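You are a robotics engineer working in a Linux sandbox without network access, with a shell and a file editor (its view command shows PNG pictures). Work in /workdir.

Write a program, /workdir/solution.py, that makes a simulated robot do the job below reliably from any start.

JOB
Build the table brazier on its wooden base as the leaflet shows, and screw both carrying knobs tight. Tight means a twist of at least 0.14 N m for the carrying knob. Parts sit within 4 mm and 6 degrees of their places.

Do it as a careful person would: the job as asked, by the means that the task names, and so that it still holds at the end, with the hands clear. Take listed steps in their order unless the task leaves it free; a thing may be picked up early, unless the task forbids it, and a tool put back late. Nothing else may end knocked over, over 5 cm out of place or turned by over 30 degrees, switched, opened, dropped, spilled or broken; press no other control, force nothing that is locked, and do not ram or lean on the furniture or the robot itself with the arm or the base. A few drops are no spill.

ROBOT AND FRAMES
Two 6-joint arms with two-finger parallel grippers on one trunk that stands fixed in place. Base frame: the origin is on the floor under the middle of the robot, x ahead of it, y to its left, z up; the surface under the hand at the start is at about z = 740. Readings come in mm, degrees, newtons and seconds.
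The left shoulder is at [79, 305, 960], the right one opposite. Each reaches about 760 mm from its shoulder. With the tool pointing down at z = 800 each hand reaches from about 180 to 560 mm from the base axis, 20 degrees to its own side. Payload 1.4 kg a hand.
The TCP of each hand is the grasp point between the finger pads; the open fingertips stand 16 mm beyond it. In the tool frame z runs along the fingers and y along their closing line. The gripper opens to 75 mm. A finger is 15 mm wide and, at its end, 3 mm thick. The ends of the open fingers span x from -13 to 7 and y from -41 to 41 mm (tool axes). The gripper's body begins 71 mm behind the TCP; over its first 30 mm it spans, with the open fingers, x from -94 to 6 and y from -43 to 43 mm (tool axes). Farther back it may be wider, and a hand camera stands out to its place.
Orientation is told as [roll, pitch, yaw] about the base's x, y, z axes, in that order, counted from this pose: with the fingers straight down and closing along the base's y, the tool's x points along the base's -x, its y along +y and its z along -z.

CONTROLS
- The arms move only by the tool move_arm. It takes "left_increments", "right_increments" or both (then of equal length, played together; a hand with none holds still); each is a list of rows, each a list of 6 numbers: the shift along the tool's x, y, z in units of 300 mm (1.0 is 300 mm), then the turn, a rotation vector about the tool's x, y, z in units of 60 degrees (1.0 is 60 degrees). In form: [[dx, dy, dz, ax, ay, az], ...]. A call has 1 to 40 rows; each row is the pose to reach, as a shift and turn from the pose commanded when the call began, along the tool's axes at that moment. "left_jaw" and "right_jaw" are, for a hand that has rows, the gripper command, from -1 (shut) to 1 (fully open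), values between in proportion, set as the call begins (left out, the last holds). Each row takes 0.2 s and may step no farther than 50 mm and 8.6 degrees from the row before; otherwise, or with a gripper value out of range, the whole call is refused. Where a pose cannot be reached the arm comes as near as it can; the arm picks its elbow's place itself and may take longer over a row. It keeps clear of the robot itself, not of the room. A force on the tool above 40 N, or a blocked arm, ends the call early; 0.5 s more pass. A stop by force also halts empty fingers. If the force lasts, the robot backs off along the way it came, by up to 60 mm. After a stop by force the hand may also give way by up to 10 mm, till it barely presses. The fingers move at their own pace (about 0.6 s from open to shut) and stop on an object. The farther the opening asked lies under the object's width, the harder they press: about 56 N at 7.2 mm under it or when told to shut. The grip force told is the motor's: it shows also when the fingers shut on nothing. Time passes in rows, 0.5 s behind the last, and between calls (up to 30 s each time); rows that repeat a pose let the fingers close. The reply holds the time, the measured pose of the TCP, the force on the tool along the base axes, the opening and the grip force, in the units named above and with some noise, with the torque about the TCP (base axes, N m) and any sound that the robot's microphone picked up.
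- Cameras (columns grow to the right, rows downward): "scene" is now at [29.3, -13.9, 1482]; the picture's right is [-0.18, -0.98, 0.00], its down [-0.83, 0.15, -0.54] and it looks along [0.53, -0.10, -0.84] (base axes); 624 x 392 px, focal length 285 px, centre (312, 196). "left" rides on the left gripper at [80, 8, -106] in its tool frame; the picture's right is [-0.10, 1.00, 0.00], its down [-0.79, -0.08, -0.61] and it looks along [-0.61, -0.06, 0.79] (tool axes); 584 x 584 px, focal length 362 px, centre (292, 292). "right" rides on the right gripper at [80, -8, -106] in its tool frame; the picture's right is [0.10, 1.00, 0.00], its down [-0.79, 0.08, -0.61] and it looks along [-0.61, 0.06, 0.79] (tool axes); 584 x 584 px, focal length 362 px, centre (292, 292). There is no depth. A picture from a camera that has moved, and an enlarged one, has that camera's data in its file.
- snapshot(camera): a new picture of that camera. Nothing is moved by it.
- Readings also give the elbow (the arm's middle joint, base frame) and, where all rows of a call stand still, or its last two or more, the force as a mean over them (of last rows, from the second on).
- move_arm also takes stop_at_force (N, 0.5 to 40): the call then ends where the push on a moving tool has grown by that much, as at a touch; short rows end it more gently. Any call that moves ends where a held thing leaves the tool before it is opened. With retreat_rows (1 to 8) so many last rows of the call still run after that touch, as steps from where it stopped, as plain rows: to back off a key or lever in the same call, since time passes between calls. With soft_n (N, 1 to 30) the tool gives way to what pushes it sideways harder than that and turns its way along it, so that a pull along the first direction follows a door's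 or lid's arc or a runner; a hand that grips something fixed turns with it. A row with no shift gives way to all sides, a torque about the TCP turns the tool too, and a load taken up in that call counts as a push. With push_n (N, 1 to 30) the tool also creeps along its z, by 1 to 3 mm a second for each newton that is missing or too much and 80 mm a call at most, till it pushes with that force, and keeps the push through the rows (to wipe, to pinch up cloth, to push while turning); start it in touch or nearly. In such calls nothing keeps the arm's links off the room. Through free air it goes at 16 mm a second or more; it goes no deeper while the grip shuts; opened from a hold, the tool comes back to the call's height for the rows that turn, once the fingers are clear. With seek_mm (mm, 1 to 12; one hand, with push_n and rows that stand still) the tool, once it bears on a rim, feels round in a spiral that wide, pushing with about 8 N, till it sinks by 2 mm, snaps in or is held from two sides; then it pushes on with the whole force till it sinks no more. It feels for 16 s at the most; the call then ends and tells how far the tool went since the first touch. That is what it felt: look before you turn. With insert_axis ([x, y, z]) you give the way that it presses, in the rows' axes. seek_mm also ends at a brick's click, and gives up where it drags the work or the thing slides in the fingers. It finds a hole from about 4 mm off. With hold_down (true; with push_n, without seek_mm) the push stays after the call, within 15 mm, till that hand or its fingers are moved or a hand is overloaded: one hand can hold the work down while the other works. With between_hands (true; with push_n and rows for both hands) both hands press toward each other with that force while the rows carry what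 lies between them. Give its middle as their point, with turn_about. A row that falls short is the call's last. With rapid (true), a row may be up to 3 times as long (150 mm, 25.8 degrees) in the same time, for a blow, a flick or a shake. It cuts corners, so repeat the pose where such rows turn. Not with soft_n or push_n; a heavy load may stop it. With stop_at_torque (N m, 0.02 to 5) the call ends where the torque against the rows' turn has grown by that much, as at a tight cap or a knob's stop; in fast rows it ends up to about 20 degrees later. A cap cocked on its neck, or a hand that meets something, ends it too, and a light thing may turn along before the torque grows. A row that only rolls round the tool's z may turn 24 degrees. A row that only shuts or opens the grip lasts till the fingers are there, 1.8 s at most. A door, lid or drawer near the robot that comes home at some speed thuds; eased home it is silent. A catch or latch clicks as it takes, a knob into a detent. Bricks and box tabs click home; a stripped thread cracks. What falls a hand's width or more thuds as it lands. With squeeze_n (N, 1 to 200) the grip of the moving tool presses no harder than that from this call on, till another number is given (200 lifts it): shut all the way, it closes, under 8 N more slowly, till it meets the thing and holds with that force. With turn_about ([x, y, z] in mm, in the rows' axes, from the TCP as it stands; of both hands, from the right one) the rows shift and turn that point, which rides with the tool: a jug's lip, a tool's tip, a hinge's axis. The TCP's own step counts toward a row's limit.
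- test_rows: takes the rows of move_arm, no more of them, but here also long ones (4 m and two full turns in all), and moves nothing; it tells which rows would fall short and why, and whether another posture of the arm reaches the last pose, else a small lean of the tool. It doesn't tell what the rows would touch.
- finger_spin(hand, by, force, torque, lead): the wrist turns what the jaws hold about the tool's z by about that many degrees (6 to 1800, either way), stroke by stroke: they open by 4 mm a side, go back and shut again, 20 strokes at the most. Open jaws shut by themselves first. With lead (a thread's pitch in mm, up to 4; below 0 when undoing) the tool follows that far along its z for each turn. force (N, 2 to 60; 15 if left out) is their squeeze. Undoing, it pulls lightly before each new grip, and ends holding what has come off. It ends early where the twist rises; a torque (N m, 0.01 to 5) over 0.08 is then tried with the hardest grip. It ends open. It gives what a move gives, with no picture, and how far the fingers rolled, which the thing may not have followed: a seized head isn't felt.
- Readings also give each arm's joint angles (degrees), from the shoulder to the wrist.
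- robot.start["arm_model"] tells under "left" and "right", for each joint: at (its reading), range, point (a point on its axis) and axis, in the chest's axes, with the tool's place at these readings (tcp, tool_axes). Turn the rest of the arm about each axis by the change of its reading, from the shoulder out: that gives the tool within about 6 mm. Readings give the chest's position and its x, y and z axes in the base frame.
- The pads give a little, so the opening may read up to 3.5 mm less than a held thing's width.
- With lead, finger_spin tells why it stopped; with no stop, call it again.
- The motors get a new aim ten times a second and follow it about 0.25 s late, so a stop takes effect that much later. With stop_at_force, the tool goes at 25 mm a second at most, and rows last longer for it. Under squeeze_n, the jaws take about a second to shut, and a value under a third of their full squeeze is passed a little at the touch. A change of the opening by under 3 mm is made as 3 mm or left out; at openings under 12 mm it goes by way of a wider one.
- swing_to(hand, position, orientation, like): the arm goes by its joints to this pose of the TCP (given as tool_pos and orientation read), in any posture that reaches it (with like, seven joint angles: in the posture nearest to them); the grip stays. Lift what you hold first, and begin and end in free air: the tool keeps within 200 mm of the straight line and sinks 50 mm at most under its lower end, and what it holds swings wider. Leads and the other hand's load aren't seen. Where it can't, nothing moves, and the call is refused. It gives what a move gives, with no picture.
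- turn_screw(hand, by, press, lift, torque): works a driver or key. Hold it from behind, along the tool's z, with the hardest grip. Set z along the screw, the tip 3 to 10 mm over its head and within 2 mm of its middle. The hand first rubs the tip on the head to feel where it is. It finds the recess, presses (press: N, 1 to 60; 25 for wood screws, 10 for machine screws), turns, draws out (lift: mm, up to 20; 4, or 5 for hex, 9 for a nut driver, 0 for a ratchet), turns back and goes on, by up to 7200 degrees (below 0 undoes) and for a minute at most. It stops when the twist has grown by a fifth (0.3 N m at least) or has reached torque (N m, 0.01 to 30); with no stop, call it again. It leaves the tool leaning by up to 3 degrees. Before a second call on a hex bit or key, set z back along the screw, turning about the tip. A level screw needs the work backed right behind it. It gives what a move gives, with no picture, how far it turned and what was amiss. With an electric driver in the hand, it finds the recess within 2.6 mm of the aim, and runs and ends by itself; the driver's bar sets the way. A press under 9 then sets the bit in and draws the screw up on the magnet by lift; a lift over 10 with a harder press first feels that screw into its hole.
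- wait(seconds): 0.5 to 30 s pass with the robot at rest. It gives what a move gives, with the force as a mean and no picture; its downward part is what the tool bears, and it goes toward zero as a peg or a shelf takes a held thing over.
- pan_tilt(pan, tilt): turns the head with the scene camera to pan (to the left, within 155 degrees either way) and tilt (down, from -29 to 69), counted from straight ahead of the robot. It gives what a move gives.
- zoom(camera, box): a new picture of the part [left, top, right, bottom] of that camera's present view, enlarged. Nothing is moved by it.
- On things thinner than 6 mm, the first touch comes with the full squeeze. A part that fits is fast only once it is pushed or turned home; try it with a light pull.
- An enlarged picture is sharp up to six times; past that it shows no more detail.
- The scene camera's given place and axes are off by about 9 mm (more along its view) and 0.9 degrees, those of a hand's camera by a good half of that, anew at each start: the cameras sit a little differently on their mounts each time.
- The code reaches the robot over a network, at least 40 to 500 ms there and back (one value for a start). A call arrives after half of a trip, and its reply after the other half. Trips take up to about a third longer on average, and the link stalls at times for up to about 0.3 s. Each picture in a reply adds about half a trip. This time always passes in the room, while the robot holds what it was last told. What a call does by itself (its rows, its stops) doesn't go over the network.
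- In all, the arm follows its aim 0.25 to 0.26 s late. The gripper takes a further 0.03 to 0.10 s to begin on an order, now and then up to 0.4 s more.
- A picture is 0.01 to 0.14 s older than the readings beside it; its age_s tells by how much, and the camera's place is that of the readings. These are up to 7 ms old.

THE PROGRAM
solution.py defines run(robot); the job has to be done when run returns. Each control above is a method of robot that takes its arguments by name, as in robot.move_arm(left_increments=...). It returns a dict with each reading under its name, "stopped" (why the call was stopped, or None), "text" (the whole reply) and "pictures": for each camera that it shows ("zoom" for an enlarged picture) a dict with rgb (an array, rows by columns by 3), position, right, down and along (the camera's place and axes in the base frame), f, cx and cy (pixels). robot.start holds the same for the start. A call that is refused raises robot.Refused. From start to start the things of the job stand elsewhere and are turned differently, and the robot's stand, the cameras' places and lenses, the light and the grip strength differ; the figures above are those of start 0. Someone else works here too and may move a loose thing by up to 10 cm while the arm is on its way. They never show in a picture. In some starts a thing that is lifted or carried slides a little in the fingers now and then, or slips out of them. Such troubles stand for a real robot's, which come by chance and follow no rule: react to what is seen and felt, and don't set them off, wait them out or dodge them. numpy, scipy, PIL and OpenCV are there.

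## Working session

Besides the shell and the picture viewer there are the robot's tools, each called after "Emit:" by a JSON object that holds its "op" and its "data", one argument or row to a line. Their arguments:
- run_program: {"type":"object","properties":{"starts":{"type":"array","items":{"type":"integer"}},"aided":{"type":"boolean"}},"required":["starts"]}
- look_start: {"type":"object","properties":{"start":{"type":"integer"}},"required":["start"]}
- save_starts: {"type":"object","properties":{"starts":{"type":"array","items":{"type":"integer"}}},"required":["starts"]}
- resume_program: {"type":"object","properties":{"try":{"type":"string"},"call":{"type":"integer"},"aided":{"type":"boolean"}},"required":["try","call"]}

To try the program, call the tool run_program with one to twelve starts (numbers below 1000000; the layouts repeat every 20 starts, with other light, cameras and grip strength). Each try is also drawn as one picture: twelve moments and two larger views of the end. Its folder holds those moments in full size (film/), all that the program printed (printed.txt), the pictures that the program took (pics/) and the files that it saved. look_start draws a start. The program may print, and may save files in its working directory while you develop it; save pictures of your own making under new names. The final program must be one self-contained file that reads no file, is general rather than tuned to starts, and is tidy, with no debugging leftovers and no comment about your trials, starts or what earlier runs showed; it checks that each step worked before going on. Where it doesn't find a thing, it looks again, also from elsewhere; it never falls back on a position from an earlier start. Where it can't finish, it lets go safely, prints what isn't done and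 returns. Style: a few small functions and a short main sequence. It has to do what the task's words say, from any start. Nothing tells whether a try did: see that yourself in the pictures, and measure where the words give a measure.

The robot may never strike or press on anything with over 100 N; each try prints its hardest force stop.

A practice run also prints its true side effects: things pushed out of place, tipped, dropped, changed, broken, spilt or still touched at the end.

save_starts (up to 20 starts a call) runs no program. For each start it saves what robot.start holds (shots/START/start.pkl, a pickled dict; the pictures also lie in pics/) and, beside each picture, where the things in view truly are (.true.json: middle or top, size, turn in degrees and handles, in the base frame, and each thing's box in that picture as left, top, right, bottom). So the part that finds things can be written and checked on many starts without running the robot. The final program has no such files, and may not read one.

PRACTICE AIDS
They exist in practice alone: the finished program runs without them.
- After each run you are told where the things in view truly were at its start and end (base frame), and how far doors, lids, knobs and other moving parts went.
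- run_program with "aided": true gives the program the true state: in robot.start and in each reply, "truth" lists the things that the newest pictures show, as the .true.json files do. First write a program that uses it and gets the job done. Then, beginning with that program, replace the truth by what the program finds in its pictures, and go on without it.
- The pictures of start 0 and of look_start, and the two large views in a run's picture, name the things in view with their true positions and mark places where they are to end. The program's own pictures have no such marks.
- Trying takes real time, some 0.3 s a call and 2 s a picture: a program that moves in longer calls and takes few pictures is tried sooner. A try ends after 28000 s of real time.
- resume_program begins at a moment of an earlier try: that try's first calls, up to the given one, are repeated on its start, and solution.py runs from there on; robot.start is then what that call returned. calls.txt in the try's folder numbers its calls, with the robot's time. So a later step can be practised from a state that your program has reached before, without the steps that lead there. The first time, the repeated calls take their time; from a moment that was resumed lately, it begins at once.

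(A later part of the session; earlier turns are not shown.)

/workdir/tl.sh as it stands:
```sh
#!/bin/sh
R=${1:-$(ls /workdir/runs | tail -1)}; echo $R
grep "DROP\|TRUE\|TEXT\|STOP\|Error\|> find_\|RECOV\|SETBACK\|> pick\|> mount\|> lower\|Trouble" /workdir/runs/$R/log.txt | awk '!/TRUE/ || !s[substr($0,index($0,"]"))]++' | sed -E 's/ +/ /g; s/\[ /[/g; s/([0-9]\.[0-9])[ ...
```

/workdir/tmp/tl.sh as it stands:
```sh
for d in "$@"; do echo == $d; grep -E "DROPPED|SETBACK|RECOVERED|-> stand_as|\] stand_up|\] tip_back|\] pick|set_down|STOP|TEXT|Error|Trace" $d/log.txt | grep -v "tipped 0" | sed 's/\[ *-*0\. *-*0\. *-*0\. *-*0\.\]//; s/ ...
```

```bash
cd /workdir && sh tmp/tl.sh runs/052*; for d in runs/052*; do echo $d; grep -E "TRUE|tipped|tip_back|DROPPED|SETBACK" $d/log.txt | cut -c1-140 | head -60; done
```

```text
== runs/052_start43
28 tipped 90 [ 818. -408. -69.] None;30 tipped 77 [ 824. -420. 139.] None;49 pick left knob 0 
DROPPED 0 [345. 260. 25.];84 tipped 180 [290. 243. 25.] None;85 stand_up knob;85 pick left knob -4 ;97 set_down left [275. 418. 90.];106 tip_back left knob ;106 pick left knob 34 ;109 SETBACK the knob is not where it was expected;127 tipped 180 [286. 430. 90.] None;128 stand_up knob;128 tip_back left knob ;128 pick left knob -42 ;140 set_down left [275. 378. 90.];149 tip_back left knob ;149 pick left knob 34 ;161 set_down left [285. 388. 135.];172 RECOVERED 1;172 pick left knob 0 [ 0. 0. 0. 60.]
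DROPPED 1 [352. 32. 45.];208 tipped 180 [303. 5. 45.] None;208 stand_up knob;208 pick right knob -4 ;221 set_down right [ 295. -402. 90.];231 tip_back right knob ;231 pick right knob 34 ;235 SETBACK the knob is not where it was expected;254 tipped 180 [ 296. -391. 90.] None;254 stand_up knob;254 tip_back right knob ;254 pick right knob 34 ;257 SETBACK the knob is not where it was expected;276 tipped 180 [ 296. -391. 90.] None;276 stand_up knob;276 tip_back right knob ;276 pick right knob 34 ;279 SETBACK the knob is not where it was expected;298 tipped 180 [ 296. -391. 90.] None;298 stand_up knob;298 tip_back right knob ;298 pick right knob 34 ;301 SETBACK the knob is not where it was expected;
== runs/052_start49
47 pick left knob 0 
DROPPED 0 [432. 418. 9.];82 tipped 77 [384. 421. -97.] None;83 tipped 180 [371. 414. -0.] None;84 stand_up knob;84 tip_back left knob ;84 pick left knob -42 ;96 set_down left [372. 384. 75.];107 pick left knob -4 ;110 SETBACK the knob is not where it was expected;128 tipped 77 [373. 398. 74.] None;129 stand_up knob;129 pick left knob -4 ;141 set_down left [372. 384. 0.];150 tip_back left knob ;150 pick left knob -42 ;161 set_down left [332. 384. 60.];172 RECOVERED 1;172 pick left knob 0 
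DROPPED 1 [431. 394. 125.];205 tipped 77 [ 434. 400. -103.] None;206 tipped 180 [388. 439. -0.] None;206 stand_up knob;206 pick left knob -4 ;218 set_down left [372. 474. 0.];227 tip_back left knob ;227 pick left knob -42 ;239 set_down left [372. 474. 105.];248 tip_back left knob ;248 pick left knob -42 ;251 SETBACK the knob is not where it was expected;269 tipped 77 [363. 489. 104.] None;270 stand_up knob;270 tip_back left knob ;270 pick left knob -42 ;281 set_down left [372. 454. 90.];292 RECOVERED 1;292 pick left knob 0 
DROPPED 2 [420. 418. 135.];326 tipped 77 [ 424. 420. -178.] None;328 tipped 90 [832. 670. -50.] None;329 tipped 180 [381. 478. -0.] None;329 stand_up knob;329 tip_back left knob ;329 pick left knob -42 ;341 set_down left [372. 464. 105.];350 tip_back left knob ;350 pick left knob -42 ;353 SETBACK the knob is not where it was expected;371 tipped 77 [366. 479. 105.] None;372 stand_up knob;372 tip_back left knob ;372 pick left knob -42 ;384 set_down left [412. 384. 90.];396 RECOVERED 1;396 pick left knob 0 ;418 SETBACK before something is in the way of the left hand;422 set_down left [332. 384. 0.];446 RECOVERED 0;
== runs/052_start58
48 pick left knob 0 [ 0. 0. 0. 60.]
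DROPPED 0 [ 331. 325. -120.];84 tipped 77 [ 823. -528. 136.] None;85 tipped 90 [516. 612. 77.] None;88 tipped 90 [ 815. -548. 114.] None;89 tipped 90 [654. 643. 134.] None;92 tipped 90 [ 816. -535. 122.] None;93 tipped 90 [519. 629. -77.] None;94 tipped 180 [ 781. -484. 0.] None;95 tipped 90 [747. 616. -49.] None;96 tipped 90 [662. 641. 135.] None;99 tipped 90 [ 798. -515. 58.] None;100 tipped 90 [ 808. -472. -115.] None;101 tipped 180 [ 779. -484. 0.] None;104 tipped 90 [ 813. -542. 114.] None;105 tipped 90 [ 535. 622. -107.] None;106 tipped 90 [660. 641. 135.] None;106 SETBACK no knob is to be seen;124 tipped 90 [ 816. -515. -42.] None;125 tipped 77 [515. 613. -9.] None;128 tipped 90 [ 815. -548. 113.] None;129 tipped 77 [525. 607. 94.] None;130 tipped 90 [ 801. -509. -125.] None;131 tipped 90 [ 770. -506. 92.] None;134 tipped 77 [ 818. -511. -34.] None;135 tipped 90 [520. 629. -77.] None;136 tipped 90 [747. 616. -50.] None;137 tipped 90 [663. 642. 135.] None;140 tipped 90 [ 804. -500. -122.] None;141 tipped 90 [ 771. -501. 97.] None;142 tipped 77 [521. 632. -98.] None;143 tipped 90 [657. 646. 134.] None;146 tipped 90 [ 813. -542. 114.] None;147 tipped 77 [523. 608. 83.] None;148 tipped 90 [658. 639. 138.] None;149 tipped 90 [739. 610. -49.] None;149 SETBACK no knob is to be seen;167 tipped 77 [ 828. -531. 144.] None;168 tipped 77 [526. 629. -95.] None;171 tipped 90 [ 800. -514. -79.] None;172 tipped 90 [515. 622. -77.] None;173 tipped 90 [ 801. -509. -125.] None;174 tipped 90 [ 770. -508. 95.] None;177 tipped 77 [ 818. -510. -32.] None;178 tipped 77 [530. 614. 93.] None;179 tipped 90 [747. 616. -48.] None;180 tipped 90 [641. 643. -45.] None;181 tipped 77 [ 814. -477. -102.] None;184 tipped 90 [ 798. -515. 58.] None;185 tipped 77 [510. 616. 75.] None;186 tipped 90 [ 808.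 -473. -116.] None;187 tipped 90 [657. 646. 135.] None;190 tipped 90 [ 814. -518. -69.] None;191 tipped 90 [ 534. 623. -103.] None;192 tipped 77 [649. 639. 31.] None;192 SETBACK no knob is to be seen;210 tipped 90 [ 816. -515. -43.] None;211 tipped 77 [ 807. -477. -105.] None;212 tipped 90 [ 528. 627. -104.] None;215 tipped 90 [ 795. -524. 57.] None;216 tipped 90 [ 801. -509. -125.] None;217 tipped 90 [ 770. -509. 98.] None;220 tipped 77 [ 818. -510. -32.] None;221 tipped 77 [531. 630. -97.] None;222 tipped 90 [ 808. -471. -117.] None;223 tipped 90 [747. 616. -48.] None;224 tipped 90 [663. 642. 135.] None;227 tipped 90 [ 798. -515. 58.] None;228 tipped 77 [510. 616. 70.] None;229 tipped 90 [740. 618. -50.] None;232 tipped 90 [ 813. -542. 114.] None;233 tipped 90 [ 771. -511. 111.] None;234 tipped 90 [ 535. 623. -106.] None;234 SETBACK no knob is to be seen;
runs/052_start43
[28 22]   -> stand_as_seen tipped 90 [ 818. -408.  740.  -69.] None
[29 22]   -> stand_as_seen tipped 0 [310.  56. 740.  -0.] None
[30 22]   -> stand_as_seen tipped 77 [ 824. -420.  740.  139.] None
[31 22]   -> stand_as_seen tipped 0 [232.  54. 740.  -0.] None
[66 149] DROPPED 0 [345. 260. 740.  25.]
[74 164] TRUE carrying knob [291.0, 233.0, 758.0] 19.0 180
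[84 166]   -> stand_as_seen tipped 180 [290. 243. 740.  25.] None
[85 166]   -> stand_as_seen tipped 0 [233.  47. 740.  -0.] None
[106 207] tip_back  left carrying knob 
[109 217]   TROUBLE in tip_back the carrying knob is not where it was expected
[109 217] SETBACK the carrying knob is not where it was expected
[117 233] TRUE carrying knob [287.0, 420.0, 758.0] 84.0 180
[127 234]   -> stand_as_seen tipped 180 [286. 430. 740.  90.] None
[128 234]   -> stand_as_seen tipped 0 [234.  47. 740.  -0.] None
[128 234] tip_back  left carrying knob 
[149 284] tip_back  left carrying knob 
[172 330] TRUE carrying knob [292.0, 390.0, 758.0] -57.0 0
[188 361] DROPPED 1 [352.  32. 740.  45.]
[197 378] TRUE carrying knob [292.0, 390.0, 758.0] -57.0 0
[207 380]   -> stand_as_seen tipped 0 [291. 399. 740. 135.] None
[208 380]   -> stand_as_seen tipped 180 [303.   5. 740.  45.] None
[231 429] tip_back  right carrying knob 
[235 442]   TROUBLE in tip_back the carrying knob is not where it was expected
[235 442] SETBACK the carrying knob is not where it was expected
[243 454] TRUE carrying knob [292.0, 390.0, 758.0] -57.0 0
[253 455]   -> stand_as_seen tipped 0 [291. 399. 740. 135.] None
[254 455]   -> stand_as_seen tipped 180 [ 296. -391.  740.   90.] None
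[254 455] tip_back  right carrying knob 
[257 471]   TROUBLE in tip_back the carrying knob is not where it was expected
[257 471] SETBACK the carrying knob is not where it was expected
[265 484] TRUE carrying knob [292.0, 390.0, 758.0] -57.0 0
[275 485]   -> stand_as_seen tipped 0 [291. 399. 740. 135.] None
[276 485]   -> stand_as_seen tipped 180 [ 296. -391.  740.   90.] None
[276 485] tip_back  right carrying knob 
[279 500]   TROUBLE in tip_back the carrying knob is not where it was expected
[279 500] SETBACK the carrying knob is not where it was expected
[287 513] TRUE carrying knob [292.0, 390.0, 758.0] -57.0 0
[297 514]   -> stand_as_seen tipped 0 [291. 399. 740. 135.] None
[298 514]   -> stand_as_seen tipped 180 [ 296. -391.  740.   90.] None
[298 514] tip_back  right carrying knob 
[301 530]   TROUBLE in tip_back the carrying knob is not where it was expected
[301 530] SETBACK the carrying knob is not where it was expected
runs/052_start49
[28 24]   -> stand_as_seen tipped 0 [446. 251. 740.   0.] None
[29 24]   -> stand_as_seen tipped 0 [301. 103. 740.  -0.] None
[64 150] DROPPED 0 [432. 418. 740.   9.]
[72 164] TRUE carrying knob [363.0, 421.0, 758.0] -34.0 180
[82 166]   -> stand_as_seen tipped 77 [384. 421. 740. -97.] None
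[83 166]   -> stand_as_seen tipped 180 [371. 414. 740.  -0.] None
[84 166]   -> stand_as_seen tipped 0 [307. 102. 740.  -0.] None
[84 166] tip_back  left carrying knob 
[110 238] SETBACK the carrying knob is not where it was expected
[118 253] TRUE carrying knob [366.0, 415.0, 755.0] -31.0 77
[128 255]   -> stand_as_seen tipped 77 [373. 398. 740.  74.] None
[129 255]   -> stand_as_seen tipped 0 [307. 101. 740.  -0.] None
[150 307] tip_back  left carrying knob 
[172 354] TRUE carrying knob [322.0, 395.0, 758.0] -90.0 0
[186 386] DROPPED 1 [431. 394. 740. 125.]
[194 402] TRUE carrying knob [322.0, 395.0, 758.0] -90.0 0
[204 404]   -> stand_as_seen tipped 0 [331. 388. 740.  60.] None
[205 404]   -> stand_as_seen tipped 77 [ 434.  400.  740. -103.] None
[206 404]   -> stand_as_seen tipped 180 [388. 439. 740.  -0.] None
[227 455] tip_back  left carrying knob 
[248 498] tip_back  left carrying knob 
[251 509]   TROUBLE in tip_back the carrying knob is not where it was expected
[251 509] SETBACK the carrying knob is not where it was expected
[259 526] TRUE carrying knob [322.0, 395.0, 758.0] -90.0 0
[269 528]   -> stand_as_seen tipped 77 [363. 489. 740. 104.] None
[270 528]   -> stand_as_seen tipped 0 [332. 387. 740.  60.] None
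[270 528] tip_back  left carrying knob 
[292 592] TRUE carrying knob [322.0, 395.0, 758.0] -90.0 0
[308 623] DROPPED 2 [420. 418. 740. 135.]
[316 640] TRUE carrying knob [322.0, 395.0, 758.0] -90.0 0
[326 642]   -> stand_as_seen tipped 77 [ 424.  420.  740. -178.] None
[327 642]   -> stand_as_seen tipped 0 [332. 387. 740.  -0.] None
[328 642]   -> stand_as_seen tipped 90 [832. 670. 740. -50.] None
[329 642]   -> stand_as_seen tipped 180 [381. 478. 740.  -0.] None
[329 642] tip_back  left carrying knob 
[350 707] tip_back  left carrying knob 
[353 717]   TROUBLE in tip_back the carrying knob is not where it was expected
[353 717] SETBACK the carrying knob is not where it was expected
[361 735] TRUE carrying knob [322.0, 395.0, 758.0] -90.0 0
[371 736]   -> stand_as_seen tipped 77 [366. 479. 740. 105.] None
[372 736]   -> stand_as_seen tipped 0 [332. 387. 740.  -0.] None
[372 736] tip_back  left carrying knob 
[396 803] TRUE carrying knob [322.0, 395.0, 758.0] -90.0 0
[418 842] SETBACK before something is in the way of the left hand
[433 871] TRUE carrying knob [322.0, 395.0, 758.0] -90.0 0
[443 873]   -> stand_as_seen tipped 0 [411. 389. 740.  90.] None
[444 873]   -> stand_as_seen tipped 0 [331. 387. 740.  -0.] None
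[446 887] TRUE carrying knob [322.0, 395.0, 758.0] -90.0 0
runs/052_start58
[28 21]   -> stand_as_seen tipped 0 [229. 231. 740.  -0.] None
[29 21]   -> stand_as_seen tipped 0 [ 286. -139.  740.   -0.] None
[64 141] DROPPED 0 [ 331.  325.  740. -120.]
[73 158] TRUE carrying knob [348.0, 305.0, 766.0] 102.0 28
[83 160]   -> stand_as_seen tipped 0 [ 292. -138.  740.   -0.] None
[84 160]   -> stand_as_seen tipped 77 [ 823. -528.  740.  136.] None
[85 160]   -> stand_as_seen tipped 90 [516. 612. 740.  77.] None
[88 179]   -> stand_as_seen tipped 90 [ 815. -548.  740.  114.] None
[89 179]   -> stand_as_seen tipped 90 [654. 643. 740. 134.] None
[92 190]   -> stand_as_seen tipped 90 [ 816. -535.  740.  122.] None
[93 190]   -> stand_as_seen tipped 90 [519. 629. 740. -77.] None
[94 190]   -> stand_as_seen tipped 180 [ 781. -484.  740.    0.] None
[95 190]   -> stand_as_seen tipped 90 [747. 616. 740. -49.] None
[96 190]   -> stand_as_seen tipped 90 [662. 641. 740. 135.] None
[99 218]   -> stand_as_seen tipped 90 [ 798. -515.  740.   58.] None
[100 218]   -> stand_as_seen tipped 90 [ 808. -472.  740. -115.] None
[101 218]   -> stand_as_seen tipped 180 [ 779. -484.  740.    0.] None
[104 235]   -> stand_as_seen tipped 90 [ 813. -542.  740.  114.] None
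[105 235]   -> stand_as_seen tipped 90 [ 535.  622.  740. -107.] None
[106 235]   -> stand_as_seen tipped 90 [660. 641. 740. 135.] None
[106 235] SETBACK no carrying knob is to be seen
[113 258] TRUE carrying knob [348.0, 305.0, 766.0] 102.0 28
[123 259]   -> stand_as_seen tipped 0 [ 292. -138.  740.   -0.] None
[124 259]   -> stand_as_seen tipped 90 [ 816. -515.  740.  -42.] None
[125 259]   -> stand_as_seen tipped 77 [515. 613. 740.  -9.] None
[128 278]   -> stand_as_seen tipped 90 [ 815. -548.  740.  113.] None
[129 278]   -> stand_as_seen tipped 77 [525. 607. 740.  94.] None
[130 278]   -> stand_as_seen tipped 90 [ 801. -509.  740. -125.] None
[131 278]   -> stand_as_seen tipped 90 [ 770. -506.  740.   92.] None
[134 300]   -> stand_as_seen tipped 77 [ 818. -511.  740.  -34.] None
[135 300]   -> stand_as_seen tipped 90 [520. 629. 740. -77.] None
[136 300]   -> stand_as_seen tipped 90 [747. 616. 740. -50.] None
[137 300]   -> stand_as_seen tipped 90 [663. 642. 740. 135.] None
[140 322]   -> stand_as_seen tipped 90 [ 804. -500.  740. -122.] None
[141 322]   -> stand_as_seen tipped 90 [ 771. -501.  740.   97.] None
[142 322]   -> stand_as_seen tipped 77 [521. 632. 740. -98.] None
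[143 322]   -> stand_as_seen tipped 90 [657. 646. 740. 134.] None
[146 343]   -> stand_as_seen tipped 90 [ 813. -542.  740.  114.] None
[147 343]   -> stand_as_seen tipped 77 [523. 608. 740.  83.] None
[148 343]   -> stand_as_seen tipped 90 [658. 639. 740. 138.] None
[149 343]   -> stand_as_seen tipped 90 [739. 610. 740. -49.] None
[149 343] SETBACK no carrying knob is to be seen
[156 370] TRUE carrying knob [348.0, 305.0, 766.0] 102.0 28
[166 372]   -> stand_as_seen tipped 0 [ 292. -138.  740.   -0.] None
[167 372]   -> stand_as_seen tipped 77 [ 828. -531.  740.  144.] None
[168 372]   -> stand_as_seen tipped 77 [526. 629. 740. -95.] None
[171 391]   -> stand_as_seen tipped 90 [ 800. -514.  740.  -79.] None
[172 391]   -> stand_as_seen tipped 90 [515. 622. 740. -77.] None
[173 391]   -> stand_as_seen tipped 90 [ 801. -509.  740. -125.] None
[174 391]   -> stand_as_seen tipped 90 [ 770. -508.  740.   95.] None
[177 412]   -> stand_as_seen tipped 77 [ 818. -510.  740.  -32.] None
[178 412]   -> stand_as_seen tipped 77 [530. 614. 740.  93.] None
[179 412]   -> stand_as_seen tipped 90 [747. 616. 740. -48.] None
[180 412]   -> stand_as_seen tipped 90 [641. 643. 740. -45.] None
[181 412]   -> stand_as_seen tipped 77 [ 814. -477.  740. -102.] None
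[184 440]   -> stand_as_seen tipped 90 [ 798. -515.  740.   58.] None
[185 440]   -> stand_as_seen tipped 77 [510. 616. 740.  75.] None
[186 440]   -> stand_as_seen tipped 90 [ 808. -473.  740. -116.] None
[187 440]   -> stand_as_seen tipped 90 [657. 646. 740. 135.] None
[190 461]   -> stand_as_seen tipped 90 [ 814. -518.  740.  -69.] None
```

```bash
cd /workdir && mkdir -p bak/src_052 && cp src/* bak/src_052/ && cp bak/solution_045.py solution.py && python -m py_compile solution.py && for d in runs/052* runs/045*; do echo "$d $(ls -l --time-style=+%H:%M $d/printed.txt $d/film.png | awk '{print $6}' | tr '\n' ' ') first $(ls -ltr --time-style=+%H:%M $d/pics | sed -n 2p | awk '{print $6}')"; done; ls -l --time-style=+%H:%M runs/044*/film.png runs/046*/film.png runs/051*/film.png bak/solution_045.py; uptime; nproc
```

```text
runs/052_start43 00:00 07:24  first 00:00
runs/052_start49 00:00 07:24  first 00:00
runs/052_start58 00:00 07:24  first 00:00
runs/045_start100 00:00 03:00  first 00:00
runs/045_start101 00:00 03:02  first 00:00
runs/045_start116 00:00 02:46  first 00:00
runs/045_start119 00:00 03:08  first 00:00
runs/045_start82 00:00 03:25  first 00:00
runs/045_start84 00:00 03:05  first 00:00
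runs/045_start85 00:00 03:00  first 00:00
runs/045_start86 00:00 03:02  first 00:00
runs/045_start87 00:00 03:12  first 00:00
runs/045_start88 00:00 03:02  first 00:00
runs/045_start89 00:00 02:59  first 00:00
runs/045_start90 00:00 02:59  first 00:00
-rw-r--r-- 1 agent agent   80429 02:05 bak/solution_045.py
-rw-r--r-- 1 agent agent 1514674 00:00 runs/044_start43/film.png
-rw-r--r-- 1 agent agent 1567059 00:00 runs/046_start116/film.png
-rw-r--r-- 1 agent agent 1468529 00:00 runs/046_start41/film.png
-rw-r--r-- 1 agent agent 1522973 00:00 runs/046_start43/film.png
-rw-r--r-- 1 agent agent 1560546 00:00 runs/046_start52/film.png
-rw-r--r-- 1 agent agent 1417889 00:00 runs/051_start75/film.png
 11:27:48 up 1 day,  9:22,  0 users,  load average: 0.05, 0.03, 0.00
2
```

```bash
cd /workdir && cat bak/src_045/[a-g]_*.py | diff - solution.py && echo same; ls runs/045_start116; for f in a_geometry b_models c_fitting d_world e_search f_steps g_build; do diff bak/src_045/$f.py src/$f.py; done
```

```text
same
calls.txt
film
film.png
pics
printed.txt
solution.py
58,63c58,70
<     """Sets the knob's model on its foot or on its head, whichever matches the picture better."""
<     M, shares = inv(world.camera(view)) @ world.pose(knob), {}
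<     for upturned in (False, True):
<         knob.stand(upturned)
<         shares[upturned] = fit(view, knob.shape, M, spread(8, 8, 1, 0.1, 0.1, 0.1), view.mask)[2]
<     knob.stand(max(shares, key=shares.get))
---
>     """Sets the knob's model on its foot or head or, if neither matches the picture well, on its side."""
>     def match(tipped, guess, doubt):
>         knob.stand(tipped)
>         M, _, share = fit(view, knob.shape, inv(camera) @ guess, spread(8, 8, 1, 0.1, 0.1, doubt), view.mask)
>         return share, tipped, camera @ M
> 
>     camera, T = world.camera(view), world.pose(knob)
>     fits = [match(tipped, T, 0.1) for tipped in (0, 180)]
>     if max(share for share, _, _ in fits) < CLEARLY_FOUND:
>         fits += [match(tipped, T @ S @ shift(x=-6), 16) for tipped in (77, 90) for S in SPINS[::3]]
>     _, tipped, T = max(fits, key=lambda result: result[0])
>     knob.stand(tipped)
>     world.put(knob, T)
8a9,11
> SPINS = [turn("z", angle) for angle in range(0, 360, 15)]
> STANCES = {tipped: shift(x, 0, z) @ turn("y", -tipped)  # how a knob can rest, with its head over the origin
>            for tipped, x, z in ((0, 0, 0), (77, 25.8, 10.7), (90, 26.5, 16), (180, 0, 37))}
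14c17
<     turns: the turns that leave it the same."""
---
>     turns: the turns that leave it the same. tilts: those of the hand that may grip it."""
19c22,23
<         self.width, self.upturned, self.done = size[1], False, False
---
>         self.tilts = [0] if name == KNOB else range(-32 if name in PLATES else -24, 17, 8)
>         self.width, self.tipped, self.done = size[1], 0, False
23c27,30
<         """The tool's pose in the part's frame. A fallen bar is taken with the fingertips."""
---
>         """The tool's pose in the part's frame. A fallen bar is taken with the fingertips; over a knob
>         that has tipped over the hand leans the way it fell."""
>         if self.tipped:
>             return shift(z=16) @ HALF_TURNS[tilt > 0] @ DOWN @ turn("y", tilt) @ shift(z=-8)
26,30c33,38
<     def stand(self, upturned):
<         """A knob that stands on its head is taken by its foot."""
<         if upturned != self.upturned:
<             self.shape, self.upturned = self.shape.placed(shift(z=37) @ turn("x", 180)), upturned
<             self.width, self.grip = (22, 39) if upturned else (32, 36)
---
>     def stand(self, tipped):
>         """Tips a knob's model over by so many degrees; it then needs room for the leaning hand."""
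>         if tipped != self.tipped:
>             self.shape, self.tipped = self.shape.placed(STANCES[tipped] @ inv(STANCES[self.tipped])), tipped
>             self.turns, self.tilts = (SPINS[:1], (-18, -4, 4, 18)) if tipped else (SPINS, [0])
>             self.points = box(range(-112, 33, 16) if tipped else (-16, 0, 16), (-16, 0, 16), (0, 37))
35d42
<     spins = [turn("z", angle) for angle in range(0, 360, 15)]
45c52
<         ((KNOB, knob_shape(), (32, 32, 37), 36, 15, 10, KNOB_PLAY, spins),
---
>         ((KNOB, knob_shape(), (32, 32, 37), 36, 15, 10, KNOB_PLAY, SPINS),
80c87
<         for part, (slot, upturned) in zip(parts, [(other.slot, other.upturned) for other in leftmost_first]):
---
>         for part, (slot, tipped) in zip(parts, [(other.slot, other.tipped) for other in leftmost_first]):
82c89
<             part.stand(upturned)
---
>             part.stand(tipped)
102c109,110
<     trunk = (points[:-len(HAND_CAMERA), ::2] - TRUNK_CORNER).max(1).min()
---
>     hand, camera = np.split(points[:, ::2] - TRUNK_CORNER, [-len(HAND_CAMERA)])
>     trunk = min(hand.max(1).min(), camera.mean(0).max())
119c127
< def plan_grip(world, arm, part, goals=(), rise=25, least=0, least_later=0):
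---
> def plan_grip(world, arm, part, goals=(), rise=25, least=0, least_later=0, tilts=None):
123d130
<     tilts = [0] if part.name == KNOB else range(-32 if part.name in PLATES else -24, 17, 8)
125c132
<     for tilt, slant in product(tilts, slants):
---
>     for tilt, slant in product(tilts or part.tilts, slants):
230,231c237,238
< def set_aside(world, arm, near, reserved=()):
<     """Sets the held part down on a free place near a point."""
---
> def set_aside(world, arm):
>     """Sets the held part down on a free place on the hand's own side."""
233,234c240,242
<     for spot in free_spots(world, part, near, reserved):
<         score, T = easiest(world, arm, part, [spot @ S for S in part.turns], inv(part.rel), 25, part.width + 9)
---
>     turns = SPINS if part.tipped else part.turns
>     for spot in free_spots(world, part, own_side(arm), ()):
>         score, T = easiest(world, arm, part, [spot @ S for S in turns], inv(part.rel), 25, part.width + 9)
275,307c283,305
< def turn_upright(world, knob):
<     """Takes a knob that stands on its head by its foot and passes it to the other hand, which sets it down."""
<     for giver in sorted(world.arms.values(), key=lambda arm: -arm.side * world.pose(knob)[1, 3]):
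<         if plan := plan_grip(world, giver, knob, least=-6):
<             break
<     else:
<         raise Trouble(f"a fallen {KNOB} is out of reach")
<     taker = world.arms[-giver.side]
<     pick(world, giver, knob, *plan[:2])
<     offered = shift(320, 0, 1020) @ turn("x", 90 * giver.side) @ turn("z", -100 * giver.side)
<     giver.travel(offered)
<     giver.settle(offered, 2)
<     grasp = shift(z=1) @ turn("z", -90 * giver.side)
<     T = offered @ knob.rel
<     taker.jaws(60)
<     taker.travel(T @ grasp @ shift(z=-45))
<     for distance in (30, 12, 0):
<         view = taker.look()
<         camera = world.camera(view)
<         M, _, share = fit(view, knob.shape.untinted(), inv(camera) @ T, spread(5, 5, 5, 3, 3, 0.1), view.mask)
<         if share < FOUND:
<             raise Trouble(f"the {KNOB} is not to be seen in the other hand")
<         T = camera @ M
<         taker.settle(T @ grasp @ shift(z=-distance), 1.4, step=8)
<     taker.jaws(0)
<     if not taker.grips(32):
<         raise Trouble(f"the {KNOB} was not taken over")
<     knob.stand(upturned=False)
<     knob.holder, knob.rel = taker, inv(knob.grasp(0))
<     giver.jaws(40)
<     giver.line(giver.aim() @ shift(z=-35))
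<     giver.go_home()
<     set_aside(world, taker, (330, 250 * taker.side))
---
> def tip_back(world, arm, knob, plan):
>     """Takes a knob with the hand leaning one way and sets it down with the hand leaning the other way:
>     from its head onto its side, or from its side onto its foot."""
>     pick(world, arm, knob, *plan[:2])
>     tipped = 90 if knob.tipped == 180 else 0
>     before, after = (pose(move(STANCES[angle], (0, 0, 26.5))) for angle in (knob.tipped, tipped))
>     knob.rel = knob.rel @ before @ turn("y", -77) @ inv(after)
>     knob.stand(tipped)
>     set_aside(world, arm)
> 
> 
> def stand_up(world, knob):
>     """Puts a knob that has tipped over on its foot. Where the hand cannot lean, it moves the knob first."""
>     arm, taken = world.arms[knob.side], [(body, world.pose(body)) for body in world.bodies if body is not knob]
>     for _ in range(6):
>         move_aside(world, knob, taken)
>         if plan := plan_grip(world, arm, knob, least=-2, tilts=(34, -42)):
>             tip_back(world, arm, knob, plan)
>         else:
>             taken.append((knob, world.pose(knob)))
>         if not knob.tipped:
>             return
>     raise Trouble(f"there is no room to stand a {KNOB} up")
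57c57
<         set_aside(world, arm, own_side(arm))
---
>         set_aside(world, arm)
78a79,80
>     if part.tipped:
>         stand_up(world, part)
199,201d200
<     for knob in loose_parts(world, KNOB):
<         if knob.upturned:
<             turn_upright(world, knob)
232c231
<             set_aside(world, arm, own_side(arm))
---
>             set_aside(world, arm)
```

```bash
cd /workdir && for d in runs/045_*; do cmp -s solution.py $d/solution.py && s=identical || s=DIFFERENT; echo "$d $s: $(tr '\n' '|' < $d/printed.txt | cut -c1-420)"; done; echo; grep -nE "open\(|pickle|truth|hooks|log\(|\.save|imwrite|np\.load|TODO" solution.py; grep -nE "^(import|from) " solution.py; wc -l solution.py
```

```text
runs/045_start100 identical: The brazier is built and both knobs are tight.|
runs/045_start101 identical: Setback: a side plate is not on the base|Setback: a side plate is not on the base|The brazier is built and both knobs are tight.|
runs/045_start116 identical: Setback: the carrying knob is not where it was expected|Setback: no carrying knob is to be seen|Setback: no carrying knob is to be seen|Setback: no carrying knob is to be seen|Setback: no carrying knob is to be seen|Setback: no carrying knob is to be seen|Setback: no carrying knob is to be seen|Setback: no carrying knob is to be seen|Setback: no carrying knob is to be seen|Setback: no carrying knob is to be seen|Setb
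runs/045_start119 identical: The brazier is built and both knobs are tight.|
runs/045_start82 identical: Setback: the firebrick is not where it was expected|Setback: a firebrick does not go into its place|Setback: something is in the way of the left hand|Setback: the left arm stopped: stopped in row 1 (left hand): the held thing left the tool; the commanded pose is now the measured one|The brazier is built and both knobs are tight.|
runs/045_start84 identical: Setback: the firebrick is not where it was expected|The brazier is built and both knobs are tight.|
runs/045_start85 identical: The brazier is built and both knobs are tight.|
runs/045_start86 identical: The brazier is built and both knobs are tight.|
runs/045_start87 identical: The brazier is built and both knobs are tight.|
runs/045_start88 identical: The brazier is built and both knobs are tight.|
runs/045_start89 identical: The brazier is built and both knobs are tight.|
runs/045_start90 identical: The brazier is built and both knobs are tight.|

809:    tone[..., 0] = np.log(tone[..., 0])
10:from contextlib import suppress
11:from itertools import product
13:import cv2
14:import numpy as np
15:from numpy.linalg import norm
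16:from scipy.ndimage import maximum_filter1d
17:from scipy.spatial import ConvexHull
18:from scipy.spatial.transform import Rotation
1730 solution.py
```

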